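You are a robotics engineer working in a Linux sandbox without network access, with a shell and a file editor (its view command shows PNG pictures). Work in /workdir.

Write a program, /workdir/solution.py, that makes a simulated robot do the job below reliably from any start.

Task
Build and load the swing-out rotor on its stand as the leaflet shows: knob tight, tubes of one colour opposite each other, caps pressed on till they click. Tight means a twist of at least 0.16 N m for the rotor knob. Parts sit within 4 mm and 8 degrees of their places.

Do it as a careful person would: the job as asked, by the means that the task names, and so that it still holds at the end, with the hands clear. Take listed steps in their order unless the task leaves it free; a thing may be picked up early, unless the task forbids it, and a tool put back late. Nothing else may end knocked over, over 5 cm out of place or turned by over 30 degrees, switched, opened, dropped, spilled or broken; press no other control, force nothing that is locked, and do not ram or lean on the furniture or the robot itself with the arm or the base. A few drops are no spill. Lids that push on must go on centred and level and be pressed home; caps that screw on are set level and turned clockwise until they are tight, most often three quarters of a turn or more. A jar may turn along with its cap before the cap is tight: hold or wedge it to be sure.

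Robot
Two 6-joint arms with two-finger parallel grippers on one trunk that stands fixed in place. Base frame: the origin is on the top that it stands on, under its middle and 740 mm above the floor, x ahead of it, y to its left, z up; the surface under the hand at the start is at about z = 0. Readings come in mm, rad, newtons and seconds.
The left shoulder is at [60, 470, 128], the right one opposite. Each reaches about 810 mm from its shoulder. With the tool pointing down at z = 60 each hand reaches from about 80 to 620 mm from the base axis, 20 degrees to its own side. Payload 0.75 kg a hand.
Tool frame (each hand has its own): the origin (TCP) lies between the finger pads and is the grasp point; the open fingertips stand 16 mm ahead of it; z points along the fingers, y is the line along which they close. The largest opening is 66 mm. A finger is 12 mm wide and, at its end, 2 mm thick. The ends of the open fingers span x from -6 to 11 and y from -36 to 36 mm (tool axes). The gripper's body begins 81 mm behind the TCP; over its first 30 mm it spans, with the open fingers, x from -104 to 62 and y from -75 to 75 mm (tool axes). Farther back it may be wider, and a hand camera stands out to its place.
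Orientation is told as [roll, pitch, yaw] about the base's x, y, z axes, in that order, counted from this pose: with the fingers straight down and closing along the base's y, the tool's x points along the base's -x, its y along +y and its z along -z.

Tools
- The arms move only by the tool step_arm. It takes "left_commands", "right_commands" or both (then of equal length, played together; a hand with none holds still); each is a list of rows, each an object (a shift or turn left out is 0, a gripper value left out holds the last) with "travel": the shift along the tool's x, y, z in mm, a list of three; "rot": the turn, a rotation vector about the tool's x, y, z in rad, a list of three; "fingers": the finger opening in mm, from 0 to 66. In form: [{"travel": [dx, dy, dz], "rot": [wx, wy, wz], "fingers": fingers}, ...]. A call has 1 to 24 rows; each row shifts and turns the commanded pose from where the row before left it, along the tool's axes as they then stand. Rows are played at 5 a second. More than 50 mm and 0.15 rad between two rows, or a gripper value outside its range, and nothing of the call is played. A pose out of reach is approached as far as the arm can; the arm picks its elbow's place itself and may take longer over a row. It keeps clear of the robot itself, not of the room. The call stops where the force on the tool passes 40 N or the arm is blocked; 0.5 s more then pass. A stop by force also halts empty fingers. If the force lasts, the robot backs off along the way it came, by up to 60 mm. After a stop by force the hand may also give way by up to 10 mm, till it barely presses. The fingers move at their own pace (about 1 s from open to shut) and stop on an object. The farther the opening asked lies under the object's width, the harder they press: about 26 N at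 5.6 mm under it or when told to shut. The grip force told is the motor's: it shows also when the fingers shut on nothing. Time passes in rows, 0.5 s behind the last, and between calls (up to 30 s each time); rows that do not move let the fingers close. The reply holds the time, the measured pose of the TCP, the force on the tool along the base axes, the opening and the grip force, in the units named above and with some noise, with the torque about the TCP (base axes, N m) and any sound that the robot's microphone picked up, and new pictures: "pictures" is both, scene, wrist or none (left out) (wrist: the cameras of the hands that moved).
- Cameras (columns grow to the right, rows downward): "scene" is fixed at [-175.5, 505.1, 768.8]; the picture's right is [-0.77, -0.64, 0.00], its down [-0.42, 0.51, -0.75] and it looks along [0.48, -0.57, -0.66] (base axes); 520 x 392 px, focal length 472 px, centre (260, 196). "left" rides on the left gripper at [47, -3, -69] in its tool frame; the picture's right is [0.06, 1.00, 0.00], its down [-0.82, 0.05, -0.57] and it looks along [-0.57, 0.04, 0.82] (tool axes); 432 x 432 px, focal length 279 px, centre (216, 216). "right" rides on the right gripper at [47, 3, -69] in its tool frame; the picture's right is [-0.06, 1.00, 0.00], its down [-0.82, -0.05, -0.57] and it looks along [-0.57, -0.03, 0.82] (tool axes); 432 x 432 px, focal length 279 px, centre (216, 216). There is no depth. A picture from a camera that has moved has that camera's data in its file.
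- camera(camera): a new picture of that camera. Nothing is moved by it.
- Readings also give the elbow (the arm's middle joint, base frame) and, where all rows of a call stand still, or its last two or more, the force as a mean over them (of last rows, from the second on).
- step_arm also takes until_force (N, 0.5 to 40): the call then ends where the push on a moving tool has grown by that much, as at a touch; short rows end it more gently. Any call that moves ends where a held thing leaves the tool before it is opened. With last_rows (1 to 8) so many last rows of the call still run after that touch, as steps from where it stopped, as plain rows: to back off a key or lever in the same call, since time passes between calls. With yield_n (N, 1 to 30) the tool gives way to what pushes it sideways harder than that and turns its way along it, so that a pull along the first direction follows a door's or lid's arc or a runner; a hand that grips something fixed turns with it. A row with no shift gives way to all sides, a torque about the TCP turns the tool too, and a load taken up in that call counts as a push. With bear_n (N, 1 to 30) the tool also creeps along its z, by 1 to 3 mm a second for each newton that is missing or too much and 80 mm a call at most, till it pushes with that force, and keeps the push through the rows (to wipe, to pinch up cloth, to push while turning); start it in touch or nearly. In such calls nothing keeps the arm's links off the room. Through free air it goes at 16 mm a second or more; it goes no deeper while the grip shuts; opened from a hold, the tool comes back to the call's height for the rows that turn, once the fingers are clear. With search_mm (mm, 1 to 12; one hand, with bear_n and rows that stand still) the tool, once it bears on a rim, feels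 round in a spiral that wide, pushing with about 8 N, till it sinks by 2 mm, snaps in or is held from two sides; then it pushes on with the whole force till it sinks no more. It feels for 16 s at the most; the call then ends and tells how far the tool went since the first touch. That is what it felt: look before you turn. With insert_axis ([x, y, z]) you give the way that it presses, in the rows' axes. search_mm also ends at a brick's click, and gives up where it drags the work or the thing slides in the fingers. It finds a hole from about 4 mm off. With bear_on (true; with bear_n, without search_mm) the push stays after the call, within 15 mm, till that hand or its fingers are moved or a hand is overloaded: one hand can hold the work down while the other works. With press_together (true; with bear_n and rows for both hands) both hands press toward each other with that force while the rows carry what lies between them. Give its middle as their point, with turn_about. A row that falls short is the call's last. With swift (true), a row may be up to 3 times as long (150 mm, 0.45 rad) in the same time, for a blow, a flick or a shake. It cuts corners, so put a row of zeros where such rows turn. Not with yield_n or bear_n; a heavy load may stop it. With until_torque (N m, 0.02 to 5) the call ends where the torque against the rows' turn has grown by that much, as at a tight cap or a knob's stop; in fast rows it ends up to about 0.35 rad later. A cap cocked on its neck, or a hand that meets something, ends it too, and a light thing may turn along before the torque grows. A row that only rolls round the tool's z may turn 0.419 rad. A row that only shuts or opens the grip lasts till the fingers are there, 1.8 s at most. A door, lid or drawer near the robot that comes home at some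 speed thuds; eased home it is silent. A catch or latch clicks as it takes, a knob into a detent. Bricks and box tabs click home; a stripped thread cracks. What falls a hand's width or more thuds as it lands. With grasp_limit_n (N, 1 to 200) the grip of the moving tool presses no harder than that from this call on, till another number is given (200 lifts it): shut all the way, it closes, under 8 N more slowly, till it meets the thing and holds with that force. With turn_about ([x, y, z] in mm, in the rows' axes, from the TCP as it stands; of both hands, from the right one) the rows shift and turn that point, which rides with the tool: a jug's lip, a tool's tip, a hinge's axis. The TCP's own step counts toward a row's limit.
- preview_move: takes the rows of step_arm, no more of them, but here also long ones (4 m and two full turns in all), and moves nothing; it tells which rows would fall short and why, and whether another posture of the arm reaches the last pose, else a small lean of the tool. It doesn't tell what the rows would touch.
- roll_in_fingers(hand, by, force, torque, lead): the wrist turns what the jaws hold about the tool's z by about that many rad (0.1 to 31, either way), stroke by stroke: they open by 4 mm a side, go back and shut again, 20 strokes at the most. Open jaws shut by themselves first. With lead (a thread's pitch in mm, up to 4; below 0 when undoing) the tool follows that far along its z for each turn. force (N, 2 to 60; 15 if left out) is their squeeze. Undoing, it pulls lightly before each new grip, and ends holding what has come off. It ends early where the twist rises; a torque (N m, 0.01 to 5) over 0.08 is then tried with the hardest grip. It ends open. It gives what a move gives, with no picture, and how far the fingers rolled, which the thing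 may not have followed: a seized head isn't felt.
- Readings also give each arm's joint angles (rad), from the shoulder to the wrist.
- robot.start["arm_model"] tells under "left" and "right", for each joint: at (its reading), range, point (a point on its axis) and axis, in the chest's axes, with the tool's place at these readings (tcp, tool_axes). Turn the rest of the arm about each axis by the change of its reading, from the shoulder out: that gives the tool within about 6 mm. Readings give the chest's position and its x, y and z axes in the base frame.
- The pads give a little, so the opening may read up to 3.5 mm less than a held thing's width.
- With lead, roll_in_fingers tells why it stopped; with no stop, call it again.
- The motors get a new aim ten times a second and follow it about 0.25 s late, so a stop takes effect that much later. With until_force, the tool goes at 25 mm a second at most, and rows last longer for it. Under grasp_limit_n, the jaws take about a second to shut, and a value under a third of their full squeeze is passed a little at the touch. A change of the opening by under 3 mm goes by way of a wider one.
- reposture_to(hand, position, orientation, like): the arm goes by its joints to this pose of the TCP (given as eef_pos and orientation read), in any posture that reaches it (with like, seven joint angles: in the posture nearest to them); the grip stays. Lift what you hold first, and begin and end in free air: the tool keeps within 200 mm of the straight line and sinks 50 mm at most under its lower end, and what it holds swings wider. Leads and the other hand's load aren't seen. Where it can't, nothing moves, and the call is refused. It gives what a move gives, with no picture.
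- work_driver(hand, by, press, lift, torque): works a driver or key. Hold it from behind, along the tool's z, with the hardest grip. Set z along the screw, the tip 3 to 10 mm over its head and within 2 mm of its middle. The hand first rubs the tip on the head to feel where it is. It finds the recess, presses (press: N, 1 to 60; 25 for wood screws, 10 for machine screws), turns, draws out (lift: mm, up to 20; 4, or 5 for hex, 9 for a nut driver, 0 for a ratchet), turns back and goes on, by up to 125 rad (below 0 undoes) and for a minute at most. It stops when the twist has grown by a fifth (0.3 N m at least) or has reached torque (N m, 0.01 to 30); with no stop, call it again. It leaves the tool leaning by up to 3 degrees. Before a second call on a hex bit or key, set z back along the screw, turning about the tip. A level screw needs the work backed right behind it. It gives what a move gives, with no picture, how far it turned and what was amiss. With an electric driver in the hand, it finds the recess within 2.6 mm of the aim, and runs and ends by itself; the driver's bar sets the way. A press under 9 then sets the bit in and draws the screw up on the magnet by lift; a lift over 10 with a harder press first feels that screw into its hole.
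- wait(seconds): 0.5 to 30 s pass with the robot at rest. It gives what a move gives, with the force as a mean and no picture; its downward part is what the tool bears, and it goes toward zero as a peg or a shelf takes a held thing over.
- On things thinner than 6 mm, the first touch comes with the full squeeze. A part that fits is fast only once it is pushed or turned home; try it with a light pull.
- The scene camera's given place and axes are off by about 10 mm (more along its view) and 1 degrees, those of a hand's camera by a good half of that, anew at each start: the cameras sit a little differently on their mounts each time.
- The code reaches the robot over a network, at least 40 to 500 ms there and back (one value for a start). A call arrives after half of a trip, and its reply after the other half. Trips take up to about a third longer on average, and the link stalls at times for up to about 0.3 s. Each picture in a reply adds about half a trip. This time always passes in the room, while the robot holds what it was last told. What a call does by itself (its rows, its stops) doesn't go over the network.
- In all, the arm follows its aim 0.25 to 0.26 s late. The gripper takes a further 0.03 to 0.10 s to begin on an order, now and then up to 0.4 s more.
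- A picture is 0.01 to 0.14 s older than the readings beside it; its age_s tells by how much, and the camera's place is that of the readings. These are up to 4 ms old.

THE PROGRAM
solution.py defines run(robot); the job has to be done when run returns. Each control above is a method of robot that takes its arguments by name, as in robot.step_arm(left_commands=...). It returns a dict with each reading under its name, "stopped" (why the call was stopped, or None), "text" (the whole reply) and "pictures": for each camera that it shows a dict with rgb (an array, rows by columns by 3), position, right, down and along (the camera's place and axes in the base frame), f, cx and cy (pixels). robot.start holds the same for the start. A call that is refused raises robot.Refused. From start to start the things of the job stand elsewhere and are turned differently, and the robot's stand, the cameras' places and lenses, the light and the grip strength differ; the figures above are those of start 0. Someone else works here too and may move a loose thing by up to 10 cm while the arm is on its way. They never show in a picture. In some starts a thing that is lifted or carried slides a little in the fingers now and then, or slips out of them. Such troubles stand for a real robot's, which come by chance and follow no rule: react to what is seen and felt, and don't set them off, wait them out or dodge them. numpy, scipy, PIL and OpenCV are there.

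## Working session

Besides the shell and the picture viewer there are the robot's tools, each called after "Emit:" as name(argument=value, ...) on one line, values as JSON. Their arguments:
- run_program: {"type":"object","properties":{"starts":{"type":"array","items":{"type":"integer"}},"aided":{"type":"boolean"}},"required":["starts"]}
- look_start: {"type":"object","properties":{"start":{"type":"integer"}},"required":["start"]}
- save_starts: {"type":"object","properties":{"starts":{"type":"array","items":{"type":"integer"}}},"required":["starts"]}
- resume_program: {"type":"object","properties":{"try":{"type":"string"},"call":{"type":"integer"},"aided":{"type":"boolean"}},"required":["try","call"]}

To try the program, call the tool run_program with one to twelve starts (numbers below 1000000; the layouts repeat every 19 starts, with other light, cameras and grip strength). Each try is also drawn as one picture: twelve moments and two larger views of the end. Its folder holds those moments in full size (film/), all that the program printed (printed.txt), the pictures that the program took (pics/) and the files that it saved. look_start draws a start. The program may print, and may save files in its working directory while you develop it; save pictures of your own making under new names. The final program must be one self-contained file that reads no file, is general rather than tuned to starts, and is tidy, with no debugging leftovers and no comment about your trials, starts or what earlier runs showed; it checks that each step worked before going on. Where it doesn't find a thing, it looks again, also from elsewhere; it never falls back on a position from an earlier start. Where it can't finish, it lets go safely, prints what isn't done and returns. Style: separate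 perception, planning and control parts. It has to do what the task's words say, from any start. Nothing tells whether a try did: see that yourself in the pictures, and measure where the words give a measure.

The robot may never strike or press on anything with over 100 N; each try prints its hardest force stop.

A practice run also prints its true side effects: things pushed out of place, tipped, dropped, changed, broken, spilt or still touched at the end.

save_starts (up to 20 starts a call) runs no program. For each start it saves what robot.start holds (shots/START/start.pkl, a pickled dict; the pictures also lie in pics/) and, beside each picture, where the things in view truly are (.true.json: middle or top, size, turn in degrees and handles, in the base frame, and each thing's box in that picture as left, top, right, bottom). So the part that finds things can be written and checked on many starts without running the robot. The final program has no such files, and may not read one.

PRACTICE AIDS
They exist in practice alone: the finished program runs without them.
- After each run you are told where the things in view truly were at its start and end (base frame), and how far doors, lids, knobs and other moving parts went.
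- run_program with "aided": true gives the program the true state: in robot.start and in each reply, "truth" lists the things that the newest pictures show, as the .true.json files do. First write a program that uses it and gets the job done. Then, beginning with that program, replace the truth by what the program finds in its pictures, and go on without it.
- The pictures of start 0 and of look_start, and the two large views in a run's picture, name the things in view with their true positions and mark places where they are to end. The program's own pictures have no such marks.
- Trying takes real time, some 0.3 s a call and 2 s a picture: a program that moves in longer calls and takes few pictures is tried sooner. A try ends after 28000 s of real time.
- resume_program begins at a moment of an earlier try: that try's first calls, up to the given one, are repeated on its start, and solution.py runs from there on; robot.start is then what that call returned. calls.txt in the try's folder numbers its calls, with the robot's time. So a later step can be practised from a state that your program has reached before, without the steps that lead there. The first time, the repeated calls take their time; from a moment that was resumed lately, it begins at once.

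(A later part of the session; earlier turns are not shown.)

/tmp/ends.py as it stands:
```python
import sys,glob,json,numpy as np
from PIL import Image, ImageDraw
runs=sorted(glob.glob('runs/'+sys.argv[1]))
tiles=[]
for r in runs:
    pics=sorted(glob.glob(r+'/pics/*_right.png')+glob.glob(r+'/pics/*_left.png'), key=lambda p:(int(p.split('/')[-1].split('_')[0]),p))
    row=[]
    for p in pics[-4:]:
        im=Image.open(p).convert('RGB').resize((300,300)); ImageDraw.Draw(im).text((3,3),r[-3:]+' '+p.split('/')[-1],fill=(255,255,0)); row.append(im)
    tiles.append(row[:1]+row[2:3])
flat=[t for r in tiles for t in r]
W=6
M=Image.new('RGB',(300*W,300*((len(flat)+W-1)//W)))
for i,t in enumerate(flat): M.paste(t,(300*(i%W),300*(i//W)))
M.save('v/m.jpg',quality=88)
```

Emit:
run_program(starts=[168,169,170,171,172,173,174,175,176,177], aided=false)

```text
start 168: the program ran to its end; ended at 2245 s after 1142 calls; force stops 0; side effects: none; picture: runs/034_start168/film.png
truly, at the start (base frame, mm): rotor middle [471.0, 183.0, 19.0], turned 100.0 degrees; brass collar middle [282.0, -229.0, 6.0], turned 127.0 degrees; rotor bucket middle [86.0, -142.0, 45.0], turned 84.0 degrees; tube adapter middle [319.0, -159.0, 50.0], turned 79.0 degrees; red sample tube middle [245.0, 215.0, 65.0], turned -58.0 degrees; rotor bucket middle [217.0, -245.0, 45.0], turned 177.0 degrees; tube adapter middle [254.0, -556.0, 50.0], turned -98.0 degrees; blue sample tube middle [290.0, 144.0, 65.0], turned -58.0 degrees; rotor bucket middle [479.0, 27.0, 45.0], turned 158.0 degrees; tube adapter middle [469.0, -98.0, 50.0], turned -156.0 degrees; red sample tube middle [267.0, 179.0, 65.0], turned -58.0 degrees; rotor bucket middle [265.0, -328.0, 45.0], turned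 -141.0 degrees; tube adapter middle [543.0, -461.0, 50.0], turned 27.0 degrees; blue sample tube middle [312.0, 108.0, 65.0], turned -58.0 degrees; rotor knob middle [399.0, -42.0, 14.0], turned -34.0 degrees; bucket cap middle [452.0, -547.0, 28.0], turned -135.0 degrees
truly, at the end (base frame, mm): rotor middle [397.0, -140.0, 95.0], turned 91.0 degrees; brass collar middle [397.0, -139.0, 120.0], turned 98.0 degrees; rotor bucket middle [469.0, -139.0, 65.0], turned -178.0 degrees; tube adapter middle [397.0, -66.0, 74.0], turned -101.0 degrees; red sample tube middle [398.0, -65.0, 90.0], turned -148.0 degrees; rotor bucket middle [326.0, -140.0, 65.0], turned -179.0 degrees; tube adapter middle [396.0, -211.0, 74.0], turned -36.0 degrees; blue sample tube middle [468.0, -138.0, 90.0], turned 3.0 degrees; rotor bucket middle [397.0, -67.0, 65.0], turned 90.0 degrees; tube adapter middle [326.0, -140.0, 74.0], turned 14.0 degrees; red sample tube middle [396.0, -211.0, 90.0], turned -41.0 degrees; rotor bucket middle [397.0, -212.0, 65.0], turned -91.0 degrees; tube adapter middle [469.0, -138.0, 74.0], turned 59.0 degrees; blue sample tube middle [327.0, -140.0, 90.0], turned -9.0 degrees; rotor knob middle [397.0, -140.0, 140.0], turned -99.0 degrees; bucket cap middle [326.0, -140.0, 130.0], turned -27.0 degrees
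Trouble: the collar slipped out of the fingers
Trouble: the collar slipped out of the fingers
Trouble: the knob is not where it was
Trouble: the red tube is not where it was
The rotor is built and loaded.

start 169: the program ran to its end; ended at 1264 s after 661 calls; force stops 0; side effects: none; picture: runs/034_start169/film.png
truly, at the start (base frame, mm): rotor middle [495.0, 240.0, 19.0], turned 0.0 degrees; brass collar middle [233.0, -27.0, 6.0], turned 132.0 degrees; rotor bucket middle [182.0, -137.0, 45.0], turned 119.0 degrees; tube adapter middle [266.0, -404.0, 50.0], turned 32.0 degrees; rotor bucket middle [329.0, 68.0, 45.0], turned -9.0 degrees; tube adapter middle [568.0, -424.0, 50.0], turned 91.0 degrees; rotor bucket middle [419.0, -251.0, 45.0], turned 52.0 degrees; tube adapter middle [219.0, -209.0, 50.0], turned -36.0 degrees; rotor bucket middle [492.0, -255.0, 45.0], turned 0.0 degrees; tube adapter middle [596.0, -363.0, 50.0], turned 97.0 degrees; blue sample tube middle [246.0, 88.0, 65.0], turned -91.0 degrees; rotor knob middle [300.0, -95.0, 14.0], turned -170.0 degrees; bucket cap middle [134.0, -270.0, 28.0], turned -39.0 degrees; bucket cap middle [400.0, -442.0, 28.0], turned 167.0 degrees; bucket cap middle [444.0, -368.0, 28.0], turned -92.0 degrees; bucket cap middle [328.0, -320.0, 28.0], turned 143.0 degrees
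truly, at the end (base frame, mm): rotor middle [397.0, -89.0, 95.0], turned -90.0 degrees; brass collar middle [397.0, -89.0, 120.0], turned 111.0 degrees; rotor bucket middle [396.0, -161.0, 65.0], turned -89.0 degrees; tube adapter middle [324.0, -90.0, 74.0], turned -115.0 degrees; red sample tube middle [395.0, -18.0, 90.0], turned -3.0 degrees; rotor bucket middle [396.0, -17.0, 65.0], turned 90.0 degrees; tube adapter middle [396.0, -18.0, 74.0], turned 179.0 degrees; blue sample tube middle [468.0, -90.0, 90.0], turned -120.0 degrees; rotor bucket middle [469.0, -90.0, 65.0], turned 179.0 degrees; tube adapter middle [396.0, -162.0, 74.0], turned -168.0 degrees; red sample tube middle [396.0, -161.0, 90.0], turned -177.0 degrees; rotor bucket middle [324.0, -90.0, 65.0], turned 0.0 degrees; tube adapter middle [469.0, -90.0, 74.0], turned 115.0 degrees; blue sample tube middle [323.0, -91.0, 90.0], turned -106.0 degrees; rotor knob middle [397.0, -90.0, 140.0], turned 104.0 degrees; bucket cap middle [396.0, -17.0, 130.0], turned 63.0 degrees
The rotor is built and loaded.

start 170: the program ran to its end; ended at 1684 s after 814 calls; force stops 0; side effects: none; picture: runs/034_start170/film.png
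truly, at the start (base frame, mm): rotor middle [369.0, 164.0, 19.0], turned -82.0 degrees; brass collar middle [166.0, -176.0, 6.0], turned 76.0 degrees; rotor bucket middle [374.0, -163.0, 45.0], turned 94.0 degrees; tube adapter middle [494.0, -345.0, 50.0], turned -150.0 degrees; red sample tube middle [207.0, 243.0, 65.0], turned -86.0 degrees; rotor bucket middle [103.0, -5.0, 45.0], turned 101.0 degrees; tube adapter middle [110.0, -329.0, 50.0], turned -68.0 degrees; blue sample tube middle [214.0, 160.0, 65.0], turned -86.0 degrees; rotor bucket middle [257.0, -11.0, 45.0], turned 44.0 degrees; tube adapter middle [240.0, -117.0, 50.0], turned -114.0 degrees; red sample tube middle [211.0, 201.0, 65.0], turned -86.0 degrees; rotor bucket middle [317.0, -433.0, 45.0], turned 173.0 degrees; tube adapter middle [175.0, -114.0, 50.0], turned 33.0 degrees; blue sample tube middle [217.0, 118.0, 65.0], turned -86.0 degrees; rotor knob middle [135.0, 163.0, 14.0], turned 54.0 degrees; bucket cap middle [95.0, -149.0, 28.0], turned -172.0 degrees
truly, at the end (base frame, mm): rotor middle [347.0, -90.0, 95.0], turned -180.0 degrees; brass collar middle [347.0, -90.0, 120.0], turned 38.0 degrees; rotor bucket middle [347.0, -162.0, 65.0], turned 91.0 degrees; tube adapter middle [346.0, -19.0, 74.0], turned -161.0 degrees; red sample tube middle [345.0, -19.0, 90.0], turned -176.0 degrees; rotor bucket middle [419.0, -89.0, 65.0], turned 2.0 degrees; tube adapter middle [419.0, -88.0, 74.0], turned 136.0 degrees; blue sample tube middle [274.0, -89.0, 90.0], turned -131.0 degrees; rotor bucket middle [275.0, -90.0, 65.0], turned 2.0 degrees; tube adapter middle [274.0, -89.0, 74.0], turned 108.0 degrees; red sample tube middle [347.0, -162.0, 90.0], turned 172.0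 degrees; rotor bucket middle [346.0, -18.0, 65.0], turned 89.0 degrees; tube adapter middle [347.0, -161.0, 74.0], turned 2.0 degrees; blue sample tube middle [418.0, -87.0, 90.0], turned -103.0 degrees; rotor knob middle [347.0, -90.0, 140.0], turned -60.0 degrees; bucket cap middle [347.0, -162.0, 130.0], turned 24.0 degrees
Trouble: the fingers did not get round the blue tube
The rotor is built and loaded.

start 171: the program ran to its end; ended at 1328 s after 691 calls; force stops 0; side effects: none; picture: runs/034_start171/film.png
truly, at the start (base frame, mm): rotor middle [372.0, 229.0, 19.0], turned 86.0 degrees; brass collar middle [151.0, -215.0, 6.0], turned 15.0 degrees; rotor bucket middle [272.0, -359.0, 45.0], turned 0.0 degrees; tube adapter middle [559.0, -451.0, 50.0], turned 54.0 degrees; red sample tube middle [181.0, 251.0, 65.0], turned -69.0 degrees; rotor bucket middle [163.0, -43.0, 45.0], turned -141.0 degrees; tube adapter middle [380.0, -382.0, 50.0], turned -120.0 degrees; blue sample tube middle [211.0, 173.0, 65.0], turned -69.0 degrees; rotor bucket middle [418.0, -154.0, 45.0], turned -180.0 degrees; tube adapter middle [172.0, -347.0, 50.0], turned 158.0 degrees; red sample tube middle [196.0, 212.0, 65.0], turned -69.0 degrees; rotor bucket middle [332.0, -473.0, 45.0], turned 156.0 degrees; tube adapter middle [345.0, -298.0, 50.0], turned 108.0 degrees; blue sample tube middle [226.0, 133.0, 65.0], turned -69.0 degrees; rotor knob middle [237.0, -104.0, 14.0], turned -175.0 degrees; bucket cap middle [294.0, -175.0, 28.0], turned 21.0 degrees
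truly, at the end (base frame, mm): rotor middle [347.0, -90.0, 95.0], turned 0.0 degrees; brass collar middle [347.0, -90.0, 120.0], turned 112.0 degrees; rotor bucket middle [346.0, -162.0, 65.0], turned -89.0 degrees; tube adapter middle [346.0, -18.0, 74.0], turned 141.0 degrees; red sample tube middle [346.0, -163.0, 90.0], turned -157.0 degrees; rotor bucket middle [346.0, -18.0, 65.0], turned -89.0 degrees; tube adapter middle [274.0, -89.0, 74.0], turned -65.0 degrees; blue sample tube middle [274.0, -88.0, 90.0], turned -153.0 degrees; rotor bucket middle [419.0, -89.0, 65.0], turned 179.0 degrees; tube adapter middle [419.0, -90.0, 74.0], turned -55.0 degrees; red sample tube middle [346.0, -17.0, 90.0], turned -165.0 degrees; rotor bucket middle [275.0, -89.0, 65.0], turned 180.0 degrees; tube adapter middle [346.0, -162.0, 74.0], turned 107.0 degrees; blue sample tube middle [418.0, -91.0, 90.0], turned -101.0 degrees; rotor knob middle [347.0, -90.0, 140.0], turned 18.0 degrees; bucket cap middle [346.0, -162.0, 130.0], turned -22.0 degrees
The rotor is built and loaded.

start 172: the program ran to its end; ended at 1579 s after 697 calls; force stops 0; side effects: none; picture: runs/034_start172/film.png
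truly, at the start (base frame, mm): rotor middle [352.0, 187.0, 19.0], turned -91.0 degrees; brass collar middle [293.0, -294.0, 6.0], turned -20.0 degrees; rotor bucket middle [327.0, -227.0, 45.0], turned 92.0 degrees; tube adapter middle [314.0, -387.0, 50.0], turned -141.0 degrees; red sample tube middle [137.0, 208.0, 65.0], turned -64.0 degrees; rotor bucket middle [159.0, -66.0, 45.0], turned -64.0 degrees; tube adapter middle [435.0, -71.0, 50.0], turned -81.0 degrees; blue sample tube middle [174.0, 133.0, 65.0], turned -64.0 degrees; rotor bucket middle [242.0, -53.0, 45.0], turned -151.0 degrees; tube adapter middle [378.0, -305.0, 50.0], turned -171.0 degrees; red sample tube middle [156.0, 171.0, 65.0], turned -64.0 degrees; rotor bucket middle [398.0, 26.0, 45.0], turned 143.0 degrees; tube adapter middle [246.0, -179.0, 50.0], turned -95.0 degrees; blue sample tube middle [193.0, 95.0, 65.0], turned -64.0 degrees; rotor knob middle [75.0, -185.0, 14.0], turned 54.0 degrees; bucket cap middle [240.0, -384.0, 28.0], turned -180.0 degrees
truly, at the end (base frame, mm): rotor middle [347.0, -90.0, 95.0], turned 0.0 degrees; brass collar middle [347.0, -90.0, 120.0], turned 82.0 degrees; rotor bucket middle [346.0, -163.0, 65.0], turned 90.0 degrees; tube adapter middle [419.0, -89.0, 74.0], turned 131.0 degrees; red sample tube middle [348.0, -17.0, 90.0], turned -127.0 degrees; rotor bucket middle [347.0, -18.0, 65.0], turned -92.0 degrees; tube adapter middle [347.0, -17.0, 74.0], turned -69.0 degrees; blue sample tube middle [420.0, -90.0, 90.0], turned -97.0 degrees; rotor bucket middle [419.0, -90.0, 65.0], turned 178.0 degrees; tube adapter middle [346.0, -163.0, 74.0], turned 83.0 degrees; red sample tube middle [345.0, -163.0, 90.0], turned -47.0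 degrees; rotor bucket middle [275.0, -90.0, 65.0], turned 180.0 degrees; tube adapter middle [276.0, -90.0, 74.0], turned 25.0 degrees; blue sample tube middle [277.0, -90.0, 90.0], turned -65.0 degrees; rotor knob middle [347.0, -90.0, 140.0], turned -178.0 degrees; bucket cap middle [419.0, -90.0, 130.0], turned 74.0 degrees
The rotor is built and loaded.

start 173: the program ran to its end; ended at 1342 s after 707 calls; force stops 0; side effects: none; picture: runs/034_start173/film.png
truly, at the start (base frame, mm): rotor middle [413.0, 145.0, 19.0], turned -89.0 degrees; brass collar middle [288.0, -138.0, 6.0], turned -64.0 degrees; rotor bucket middle [230.0, -35.0, 45.0], turned 60.0 degrees; tube adapter middle [169.0, -313.0, 50.0], turned 90.0 degrees; red sample tube middle [200.0, 236.0, 65.0], turned -74.0 degrees; rotor bucket middle [362.0, -171.0, 45.0], turned 9.0 degrees; tube adapter middle [221.0, -113.0, 50.0], turned 51.0 degrees; blue sample tube middle [224.0, 155.0, 65.0], turned -74.0 degrees; rotor bucket middle [249.0, -220.0, 45.0], turned -113.0 degrees; tube adapter middle [429.0, -14.0, 50.0], turned 117.0 degrees; red sample tube middle [212.0, 195.0, 65.0], turned -74.0 degrees; rotor bucket middle [441.0, -500.0, 45.0], turned -122.0 degrees; tube adapter middle [512.0, -461.0, 50.0], turned -132.0 degrees; blue sample tube middle [235.0, 115.0, 65.0], turned -74.0 degrees; rotor knob middle [471.0, -127.0, 14.0], turned 99.0 degrees; bucket cap middle [428.0, -380.0, 28.0], turned 26.0 degrees
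truly, at the end (base frame, mm): rotor middle [397.0, -90.0, 95.0], turned -180.0 degrees; brass collar middle [397.0, -90.0, 120.0], turned -83.0 degrees; rotor bucket middle [470.0, -88.0, 65.0], turned -180.0 degrees; tube adapter middle [470.0, -88.0, 74.0], turned -144.0 degrees; red sample tube middle [394.0, -18.0, 90.0], turned -120.0 degrees; rotor bucket middle [399.0, -162.0, 65.0], turned 90.0 degrees; blue sample tube middle [471.0, -87.0, 90.0], turned -103.0 degrees; rotor bucket middle [326.0, -89.0, 65.0], turned 1.0 degrees; tube adapter middle [399.0, -162.0, 74.0], turned 87.0 degrees; red sample tube middle [399.0, -162.0, 90.0], turned -44.0 degrees; rotor bucket middle [396.0, -18.0, 65.0], turned -89.0 degrees; tube adapter middle [395.0, -18.0, 74.0], turned -1.0 degrees; blue sample tube middle [325.0, -89.0, 90.0], turned -69.0 degrees; rotor knob middle [397.0, -90.0, 140.0], turned -15.0 degrees; bucket cap middle [399.0, -162.0, 130.0], turned 175.0 degrees; bucket cap middle [326.0, -89.0, 130.0], turned 113.0 degrees
The rotor is built and loaded.

start 174: the program ran to its end; ended at 1499 s after 668 calls; force stops 0; side effects: none; picture: runs/034_start174/film.png
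truly, at the start (base frame, mm): rotor middle [416.0, 113.0, 19.0], turned 174.0 degrees; brass collar middle [163.0, -44.0, 6.0], turned -115.0 degrees; rotor bucket middle [318.0, -574.0, 45.0], turned -46.0 degrees; tube adapter middle [357.0, -215.0, 50.0], turned 84.0 degrees; red sample tube middle [218.0, 162.0, 65.0], turned -109.0 degrees; rotor bucket middle [105.0, -259.0, 45.0], turned 1.0 degrees; tube adapter middle [486.0, -322.0, 50.0], turned -64.0 degrees; blue sample tube middle [191.0, 83.0, 65.0], turned -109.0 degrees; rotor bucket middle [447.0, -74.0, 45.0], turned 141.0 degrees; tube adapter middle [472.0, -205.0, 50.0], turned 160.0 degrees; red sample tube middle [204.0, 123.0, 65.0], turned -109.0 degrees; rotor bucket middle [258.0, -167.0, 45.0], turned 102.0 degrees; tube adapter middle [399.0, -298.0, 50.0], turned -19.0 degrees; blue sample tube middle [177.0, 43.0, 65.0], turned -109.0 degrees; rotor knob middle [173.0, -177.0, 14.0], turned -54.0 degrees; bucket cap middle [292.0, -386.0, 28.0], turned 136.0 degrees
truly, at the end (base frame, mm): rotor middle [398.0, -140.0, 95.0], turned 90.0 degrees; brass collar middle [397.0, -140.0, 120.0], turned -161.0 degrees; rotor bucket middle [470.0, -140.0, 65.0], turned 179.0 degrees; tube adapter middle [397.0, -212.0, 74.0], turned 84.0 degrees; red sample tube middle [397.0, -213.0, 90.0], turned 177.0 degrees; rotor bucket middle [397.0, -212.0, 65.0], turned -89.0 degrees; tube adapter middle [398.0, -69.0, 74.0], turned 11.0 degrees; blue sample tube middle [469.0, -140.0, 90.0], turned -155.0 degrees; rotor bucket middle [398.0, -68.0, 65.0], turned 90.0 degrees; tube adapter middle [327.0, -141.0, 74.0], turned 56.0 degrees; red sample tube middle [397.0, -70.0, 90.0], turned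 -142.0 degrees; rotor bucket middle [326.0, -141.0, 65.0], turned 0.0 degrees; tube adapter middle [470.0, -141.0, 74.0], turned 63.0 degrees; blue sample tube middle [327.0, -141.0, 90.0], turned -123.0 degrees; rotor knob middle [397.0, -140.0, 140.0], turned 81.0 degrees; bucket cap middle [397.0, -212.0, 130.0], turned 32.0 degrees
The rotor is built and loaded.

start 175: the program ran to its end; ended at 1391 s after 665 calls; force stops 0; side effects: none; picture: runs/034_start175/film.png
truly, at the start (base frame, mm): rotor middle [311.0, 126.0, 19.0], turned -111.0 degrees; brass collar middle [111.0, -277.0, 6.0], turned -13.0 degrees; rotor bucket middle [235.0, -376.0, 45.0], turned 79.0 degrees; tube adapter middle [329.0, -499.0, 50.0], turned 144.0 degrees; red sample tube middle [105.0, 129.0, 65.0], turned -88.0 degrees; rotor bucket middle [199.0, -181.0, 19.0], turned 180.0 degrees; tube adapter middle [511.0, -480.0, 50.0], turned 23.0 degrees; blue sample tube middle [108.0, 45.0, 65.0], turned -88.0 degrees; rotor bucket middle [126.0, -183.0, 45.0], turned -83.0 degrees; tube adapter middle [255.0, -446.0, 50.0], turned -97.0 degrees; red sample tube middle [106.0, 87.0, 65.0], turned -88.0 degrees; rotor bucket middle [225.0, -56.0, 45.0], turned 128.0 degrees; tube adapter middle [372.0, -69.0, 50.0], turned 174.0 degrees; blue sample tube middle [109.0, 3.0, 65.0], turned -88.0 degrees; rotor knob middle [104.0, -105.0, 14.0], turned -47.0 degrees; bucket cap middle [251.0, -214.0, 28.0], turned 71.0 degrees
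truly, at the end (base frame, mm): rotor middle [297.0, -140.0, 95.0], turned -180.0 degrees; brass collar middle [297.0, -140.0, 120.0], turned 119.0 degrees; rotor bucket middle [296.0, -67.0, 65.0], turned -90.0 degrees; tube adapter middle [368.0, -140.0, 74.0], turned -53.0 degrees; red sample tube middle [295.0, -69.0, 90.0], turned -132.0 degrees; rotor bucket middle [225.0, -140.0, 65.0], turned -178.0 degrees; tube adapter middle [296.0, -68.0, 74.0], turned -159.0 degrees; blue sample tube middle [368.0, -139.0, 90.0], turned -120.0 degrees; rotor bucket middle [369.0, -139.0, 65.0], turned 0.0 degrees; tube adapter middle [226.0, -140.0, 74.0], turned 89.0 degrees; red sample tube middle [297.0, -212.0, 90.0], turned -131.0 degrees; rotor bucket middle [297.0, -212.0, 65.0], turned -90.0 degrees; tube adapter middle [297.0, -211.0, 74.0], turned -62.0 degrees; blue sample tube middle [227.0, -140.0, 90.0], turned -114.0 degrees; rotor knob middle [297.0, -140.0, 140.0], turned -169.0 degrees; bucket cap middle [369.0, -139.0, 130.0], turned -126.0 degrees
The rotor is built and loaded.

start 176: the program ran to its end; ended at 1613 s after 803 calls; force stops 0; side effects: none; picture: runs/034_start176/film.png
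truly, at the start (base frame, mm): rotor middle [350.0, 176.0, 19.0], turned 83.0 degrees; brass collar middle [132.0, -323.0, 6.0], turned -74.0 degrees; rotor bucket middle [382.0, -253.0, 45.0], turned -30.0 degrees; tube adapter middle [216.0, -54.0, 50.0], turned 23.0 degrees; red sample tube middle [136.0, 146.0, 65.0], turned -59.0 degrees; rotor bucket middle [196.0, -143.0, 45.0], turned 96.0 degrees; tube adapter middle [615.0, -384.0, 50.0], turned 15.0 degrees; blue sample tube middle [179.0, 74.0, 65.0], turned -59.0 degrees; rotor bucket middle [410.0, -349.0, 45.0], turned -85.0 degrees; tube adapter middle [63.0, -274.0, 50.0], turned 126.0 degrees; red sample tube middle [158.0, 110.0, 65.0], turned -59.0 degrees; rotor bucket middle [359.0, 3.0, 45.0], turned 105.0 degrees; tube adapter middle [497.0, -363.0, 50.0], turned 98.0 degrees; blue sample tube middle [201.0, 38.0, 65.0], turned -59.0 degrees; rotor knob middle [334.0, -361.0, 14.0], turned -71.0 degrees; bucket cap middle [204.0, -345.0, 28.0], turned -96.0 degrees
truly, at the end (base frame, mm): rotor middle [347.0, -90.0, 95.0], turned 180.0 degrees; brass collar middle [347.0, -90.0, 120.0], turned -164.0 degrees; rotor bucket middle [274.0, -89.0, 65.0], turned 0.0 degrees; tube adapter middle [349.0, -163.0, 74.0], turned -3.0 degrees; red sample tube middle [346.0, -16.0, 90.0], turned -16.0 degrees; rotor bucket middle [346.0, -18.0, 65.0], turned 89.0 degrees; tube adapter middle [420.0, -89.0, 74.0], turned 58.0 degrees; blue sample tube middle [419.0, -89.0, 90.0], turned -106.0 degrees; rotor bucket middle [419.0, -89.0, 65.0], turned -1.0 degrees; tube adapter middle [346.0, -17.0, 74.0], turned -31.0 degrees; red sample tube middle [349.0, -163.0, 90.0], turned -90.0 degrees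; rotor bucket middle [348.0, -162.0, 65.0], turned -90.0 degrees; tube adapter middle [274.0, -89.0, 74.0], turned 148.0 degrees; blue sample tube middle [274.0, -90.0, 90.0], turned -69.0 degrees; rotor knob middle [347.0, -90.0, 140.0], turned 78.0 degrees; bucket cap middle [419.0, -89.0, 130.0], turned 143.0 degrees
Trouble: the rotor is not where it was
Trouble: the bucket slipped out of the fingers
The rotor is built and loaded.

start 177: the program ran to its end; ended at 1358 s after 697 calls; force stops 0; side effects: none; picture: runs/034_start177/film.png
truly, at the start (base frame, mm): rotor middle [406.0, 133.0, 19.0], turned 92.0 degrees; brass collar middle [384.0, -398.0, 6.0], turned -62.0 degrees; rotor bucket middle [142.0, -136.0, 45.0], turned 50.0 degrees; tube adapter middle [211.0, -552.0, 50.0], turned -6.0 degrees; red sample tube middle [216.0, 147.0, 65.0], turned -128.0 degrees; rotor bucket middle [372.0, -61.0, 45.0], turned -134.0 degrees; tube adapter middle [162.0, -224.0, 50.0], turned 107.0 degrees; blue sample tube middle [165.0, 81.0, 65.0], turned -128.0 degrees; rotor bucket middle [423.0, -219.0, 45.0], turned -96.0 degrees; tube adapter middle [305.0, -27.0, 50.0], turned -7.0 degrees; red sample tube middle [191.0, 114.0, 65.0], turned -128.0 degrees; rotor bucket middle [249.0, -207.0, 45.0], turned 172.0 degrees; tube adapter middle [370.0, -472.0, 50.0], turned -137.0 degrees; blue sample tube middle [139.0, 48.0, 65.0], turned -128.0 degrees; rotor knob middle [451.0, -321.0, 14.0], turned -173.0 degrees; bucket cap middle [610.0, -402.0, 28.0], turned -75.0 degrees
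truly, at the end (base frame, mm): rotor middle [397.0, -140.0, 95.0], turned -1.0 degrees; brass collar middle [397.0, -140.0, 120.0], turned 58.0 degrees; rotor bucket middle [395.0, -212.0, 65.0], turned -92.0 degrees; tube adapter middle [395.0, -212.0, 74.0], turned -126.0 degrees; red sample tube middle [398.0, -68.0, 90.0], turned -144.0 degrees; rotor bucket middle [325.0, -140.0, 65.0], turned 1.0 degrees; tube adapter middle [397.0, -67.0, 74.0], turned -14.0 degrees; blue sample tube middle [469.0, -141.0, 90.0], turned -147.0 degrees; rotor bucket middle [398.0, -68.0, 65.0], turned -91.0 degrees; tube adapter middle [469.0, -141.0, 74.0], turned -45.0 degrees; red sample tube middle [396.0, -212.0, 90.0], turned -158.0 degrees; rotor bucket middle [469.0, -142.0, 65.0], turned -1.0 degrees; tube adapter middle [325.0, -140.0, 74.0], turned 25.0 degrees; blue sample tube middle [325.0, -141.0, 90.0], turned -142.0 degrees; rotor knob middle [397.0, -140.0, 140.0], turned 23.0 degrees; bucket cap middle [398.0, -68.0, 130.0], turned -33.0 degrees
The rotor is built and loaded.
```

```bash
cd /workdir && python3 /tmp/ends.py '034_*' && cp v/m.jpg v/ends034.jpg; grep -n "did not get round" -B22 -A14 solution.py; grep -l "did not get round" runs/0[23]*/printed.txt; grep -n "did not get round" -B8 runs/030_start132/printed.txt | cut -c1-200
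```

```text
2486-        self.travel_to(arm, way.tools[0] @ shift(z=-STANDOFF))
2487-        self.check_before_touching(arm, part)
2488-        start, end = shift(*part.middle - expected) @ way.tools
2489-        arm.grip(HANDLING[part.shape].width + SPREAD_TO_TAKE)
2490-        self.close_in(arm, start)
2491-        arm.grip(0)
2492-        arm.glide(end, 8, free=False)
2493-        self.let_go(arm)
2494-
2495-    def grasp(self, way):
2496-        """Grips the part of a transfer, and checks that it is between the fingers."""
2497-        arm, part = way.arm, way.part
2498-        self.stand_by(way)
2499-        self.travel_to(arm, way.drag @ part.pose @ way.grasp @ shift(z=-STANDOFF))
2500-        self.check_before_touching(arm, part)
2501-        for listener in self.arms:
2502-            listener.heard_click = False
2503-        part.pose = way.drag @ part.pose
2504-        tool = part.pose @ way.grasp
2505-        arm.grip(HANDLING[part.shape].width + SPREAD_TO_TAKE)
2506-        self.close_in(arm, tool)
2507-        if norm(difference(arm.tool, tool)[:3]) > 7:
2508:            raise Trouble(f"the fingers did not get round the {part.shape.name}")
2509-        arm.grip(0)
2510-        if not arm.grips(part.shape):
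2511-            raise Trouble(f"the fingers missed the {part.shape.name}")
2512-        centred = shift(y=-(inverse(arm.tool) @ tool)[1, 3])  # the closing fingers take the part to their middle
2513-        arm.load = part
2514-        arm.hold = arm.first_hold = centred @ inverse(arm.tool) @ part.pose
2515-        arm.lags.load_changed()
2516-
2517-    def lift(self, arm):
2518-        part = arm.load
2519-        along = part.pose[:3, 2] if lean(part.pose) < 0.2 else UP
2520-        arm.glide(shift(*lift_for(part) * along) @ arm.tool, 12)
2521-
2522-    def let_go(self, arm):
runs/024_start102/printed.txt
runs/028_start127/printed.txt
runs/032_start151/printed.txt
runs/034_start170/printed.txt
```

View /workdir/v/ends034.jpg

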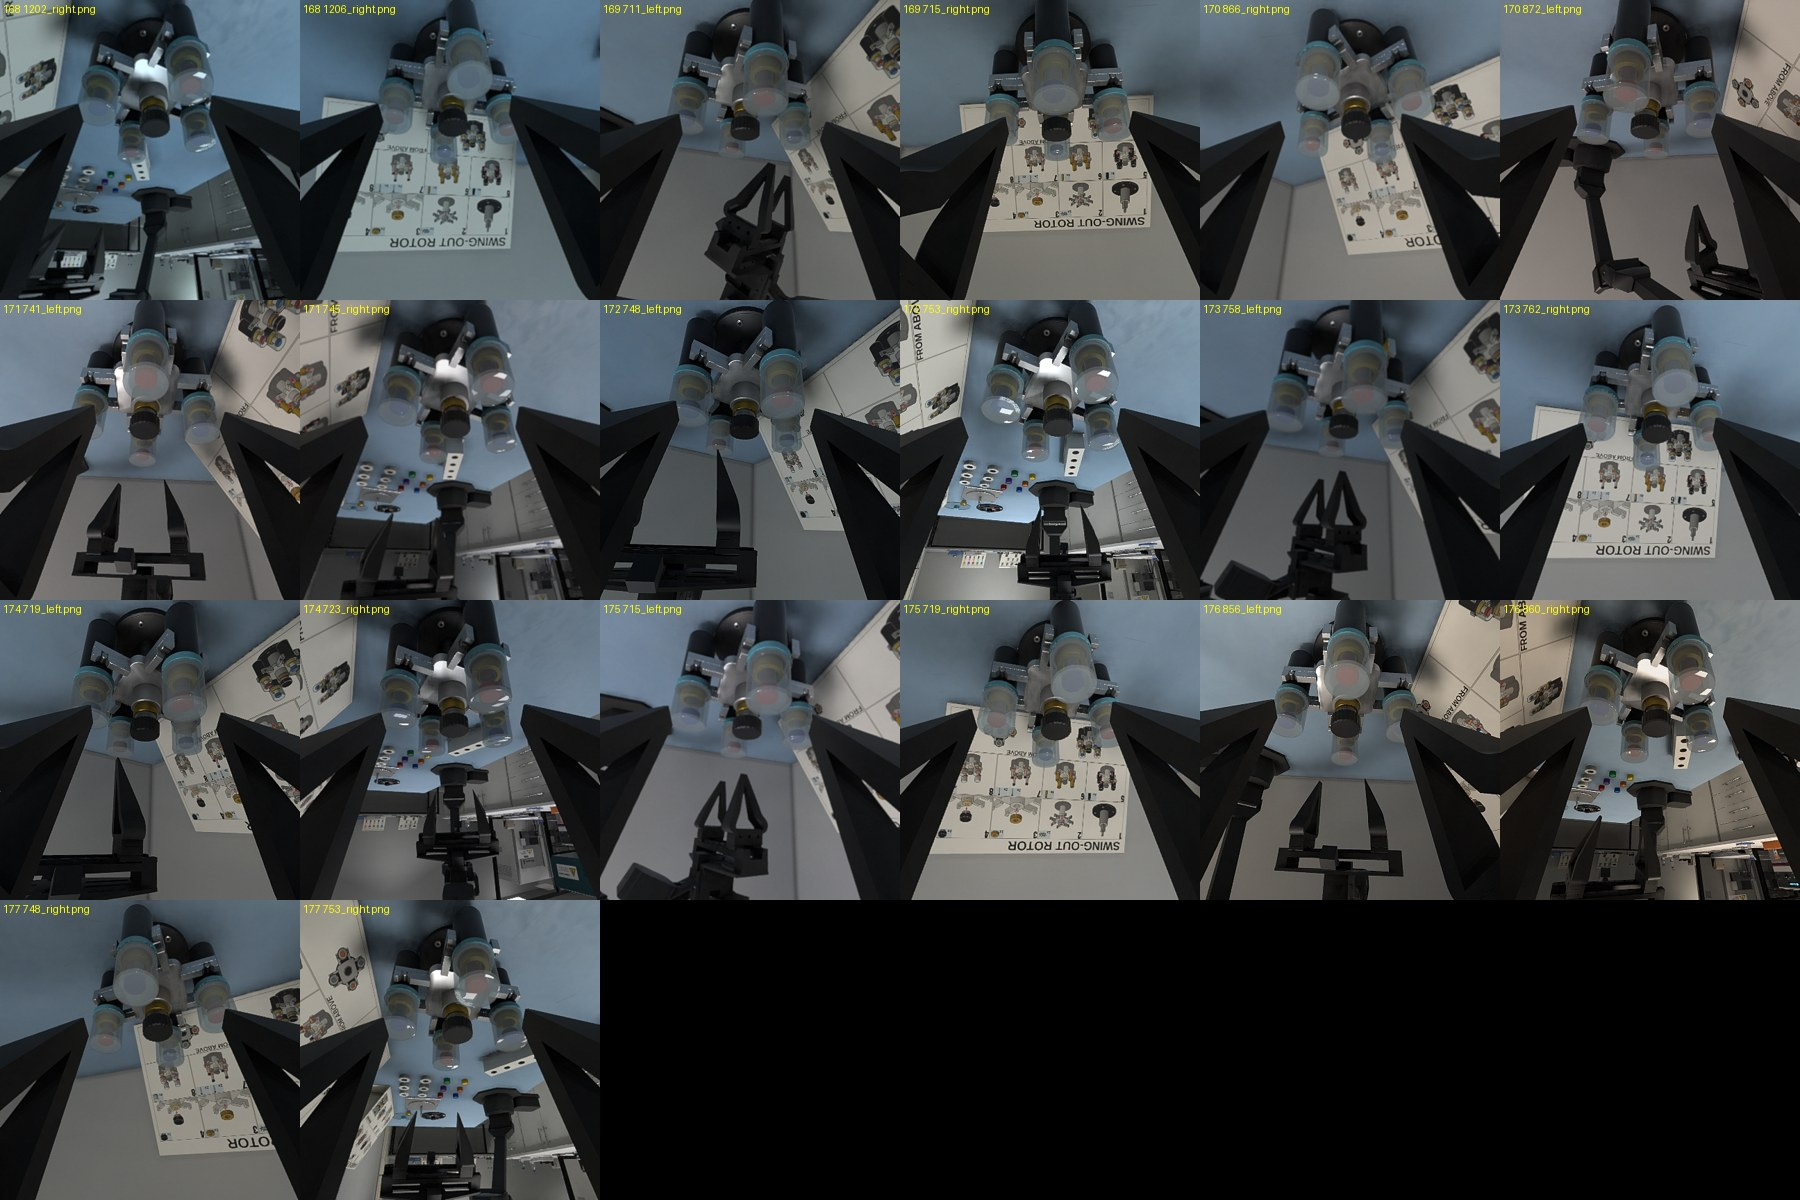

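```bash
cd /workdir && cat /tmp/l.py; cat dev/pics.py; python3 /tmp/l.py 034_start170 560 720; grep -n "def close_in" -A22 solution.py; grep -n "def check_before_touching" -A22 solution.py
```

```text
import sys,glob,json,os
run=sys.argv[1];lo,hi=int(sys.argv[2]),int(sys.argv[3])
out=[]
for f in sorted(glob.glob(f'/workdir/runs/{run}/pics/*t.json'),key=lambda f:int(os.path.basename(f).split('_')[0])):
    n=int(os.path.basename(f).split('_')[0])
    if lo<=n<=hi:
        c=json.load(open(f));out.append(os.path.basename(f)[:5]+str([round(x) for x in c['position']]).replace(' ',''))
print(' '.join(out))
import sys,glob,cv2,os,json,numpy as np
sys.path.insert(0,'/workdir/dev');from mont import mont
run=sys.argv[1];ims=[];size=int(os.environ.get('S',370))
for a in sys.argv[2:]:
    for f in glob.glob(f'/workdir/runs/{run}/pics/{int(a):03}_*.png'):
        im=cv2.resize(cv2.imread(f)[::-1,::-1,::-1],(size,size),interpolation=cv2.INTER_AREA);im=(255*(im/255.)**.7).astype(np.uint8)
        c=json.load(open(f[:-3]+'json'));cv2.putText(im,os.path.basename(f)[:5]+str([round(x) for x in c['position']]),(2,size-5),0,.5,(255,255,0),1,cv2.LINE_AA);ims.append(im)
mont(ims,'/workdir/v/m.jpg',int(os.environ.get('C',4)),1)
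560_l[116,190,212] 561_r[377,-251,222] 568_l[240,-16,306] 569_r[378,-251,223] 579_l[238,-14,189] 580_r[378,-251,223] 584_l[222,15,239] 585_r[379,-251,223] 588_l[139,204,231] 589_r[404,-201,223] 596_l[314,43,316] 597_r[405,-200,223] 606_l[313,43,200] 607_r[405,-200,223] 612_l[302,62,255] 613_r[405,-200,223] 616_l[418,128,230] 617_r[189,26,218] 630_l[287,282,338] 632_l[366,249,307] 634_l[368,221,336] 636_l[428,139,329] 638_l[291,354,344] 640_l[246,229,337] 642_l[189,226,350] 645_l[157,81,342] 647_l[303,36,322] 649_l[290,82,281] 651_l[280,95,338] 653_l[304,130,271] 655_l[252,84,336] 657_l[234,-56,304] 659_l[194,124,264] 662_r[325,-419,337] 664_r[356,-350,303] 666_r[384,-327,328] 668_r[509,-421,328] 671_r[333,-429,281] 673_r[371,-342,349] 675_r[412,-266,342] 677_r[353,-211,346] 680_r[244,-155,338] 682_r[360,-212,309] 684_r[306,-208,345] 686_r[304,-202,274] 688_r[294,-127,333] 690_r[288,-62,336] 692_r[198,-74,342] 694_r[81,-104,335] 696_r[178,-166,334] 698_r[200,-39,282] 700_r[290,-73,322] 703_r[298,-16,296] 707_l[474,120,232] 708_r[219,103,255] 716_l[474,119,233] 717_r[416,-88,337]
2459:    def close_in(self, arm, tool):
2460-        """Brings the open fingers round a part, once they are well lined up before it."""
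2461-        for _ in range(3):
2462-            arm.glide(tool @ shift(z=-22))
2463-            if norm((inverse(tool) @ arm.tool)[:2, 3]) < 4:
2464-                break
2465-            arm.glide(tool @ shift(z=-STANDOFF))
2466-            arm.take_hold_of_command()
2467-        arm.glide(tool, 10)
2468-
2469-    def check_before_touching(self, arm, part):
2470-        """Measures a part from close by, and makes sure that nothing has been moved."""
2471-        views = self.look_with_both()
2472-        fit = self.scene.fit_loose(part, [views[self.arms.index(arm)]])
2473-        expected, part.pose = Part(part.shape, part.pose), fit.pose
2474-        if fit.support < 0.45 or norm(part.middle - expected.middle) > 10:
2475-            raise Trouble(f"the {part.shape.name} is not where it was")
2476-        vanished = self.scene.vanished(views)
2477-        if vanished:
2478-            raise Trouble(f"a {vanished[0].shape.name} has been moved")
2479-        if norm(part.top - expected.top) > 14:
2480-            raise Outdated(f"the {part.shape.name} points another way")
2481-
2469:    def check_before_touching(self, arm, part):
2470-        """Measures a part from close by, and makes sure that nothing has been moved."""
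2471-        views = self.look_with_both()
2472-        fit = self.scene.fit_loose(part, [views[self.arms.index(arm)]])
2473-        expected, part.pose = Part(part.shape, part.pose), fit.pose
2474-        if fit.support < 0.45 or norm(part.middle - expected.middle) > 10:
2475-            raise Trouble(f"the {part.shape.name} is not where it was")
2476-        vanished = self.scene.vanished(views)
2477-        if vanished:
2478-            raise Trouble(f"a {vanished[0].shape.name} has been moved")
2479-        if norm(part.top - expected.top) > 14:
2480-            raise Outdated(f"the {part.shape.name} points another way")
2481-
2482-    def tug(self, way):
2483-        """Drags a part along the table and leaves it there."""
2484-        arm, part, expected = way.arm, way.part, way.part.middle
2485-        self.park(self.planner.partner(arm))
2486-        self.travel_to(arm, way.tools[0] @ shift(z=-STANDOFF))
2487-        self.check_before_touching(arm, part)
2488-        start, end = shift(*part.middle - expected) @ way.tools
2489-        arm.grip(HANDLING[part.shape].width + SPREAD_TO_TAKE)
2490-        self.close_in(arm, start)
2491-        arm.grip(0)
```

```bash
cd /workdir && S=400 python3 dev/pics.py 034_start170 588 616 617 630 636 707 708 716; python3 /tmp/l.py 032_start151 520 640; grep -n "TAKE blue" -A5 runs/030_start132/printed.txt | cut -c1-170; cat runs/034_start170/pics/616_left.json
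```

```text
520_l[174,129,236] 521_r[293,-230,324] 529_l[315,42,314] 530_r[293,-231,324] 539_l[313,42,206] 540_r[293,-232,324] 545_l[304,60,266] 546_r[293,-232,325] 549_l[132,-33,246] 550_r[298,-91,257] 557_l[131,-32,247] 558_r[328,-224,310] 564_l[130,-32,248] 565_r[330,-223,200] 569_l[130,-32,248] 570_r[326,-246,255] 574_l[115,194,215] 575_r[329,-284,263] 582_l[258,-13,299] 583_r[328,-285,263] 589_l[255,-11,187] 590_r[328,-285,263] 594_l[246,19,238] 595_r[328,-285,263] 598_l[126,224,231] 599_r[292,-230,328] 607_l[312,43,316] 608_r[292,-229,330] 614_l[312,43,201] 615_r[291,-229,331] 619_l[302,59,260] 620_r[291,-229,331] 623_l[419,125,235] 624_r[188,24,219] 636_l[288,280,339] 639_l[366,248,306]
310:[641 1471s] TAKE blue tube (215.0 161.6 64.4) lean 2 left tilt 30 cost 2.27 to (274.9 -87.3 29.4)
311-[645 1475s]  refit (1.5 -0.4 -0.1 -0.2 -0.9 0.0) 0.79 49
312-[645 1475s]  others []
313-[648 1477s]  at grasp (0.9 -0.1 0.0 0.0 -0.0 -0.1)
314-[649 1478s]  closed 19.90 32.50 (1.2 0.1 -0.5 0.0 0.0 0.1)
315-[653 1487s]   held (0.3 -0.0 -0.0 0.1 0.3 -0.1) 0.70 95 19.90
--
352:[693 1536s] TAKE blue tube (218.1 119.6 64.1) lean 2 right tilt 30 cost 2.14 to (420.2 -88.2 29.5)
353-[697 1539s]  refit (0.3 1.5 -0.1 0.6 -0.1 -0.0) 0.82 49
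354-[697 1540s]  others []
355-[700 1542s]  at grasp (-0.4 0.6 1.0 -0.2 -0.0 0.2)
356-[701 1543s]  closed 19.80 32.90 (-0.4 2.0 1.9 0.2 0.0 0.1)
357-[705 1548s]   held (0.4 -1.6 -0.0 0.5 0.6 -0.7) 0.79 94 19.80
{"position": [417.7, 128.3, 229.8], "right": [0.9957, 0.0592, -0.0718], "down": [0.0729, -0.0162, 0.9972], "along": [0.0579, -0.9981, -0.0205], "f": 279.4, "cx": 216.0, "cy": 216.0, "age_s": 0.036}
```

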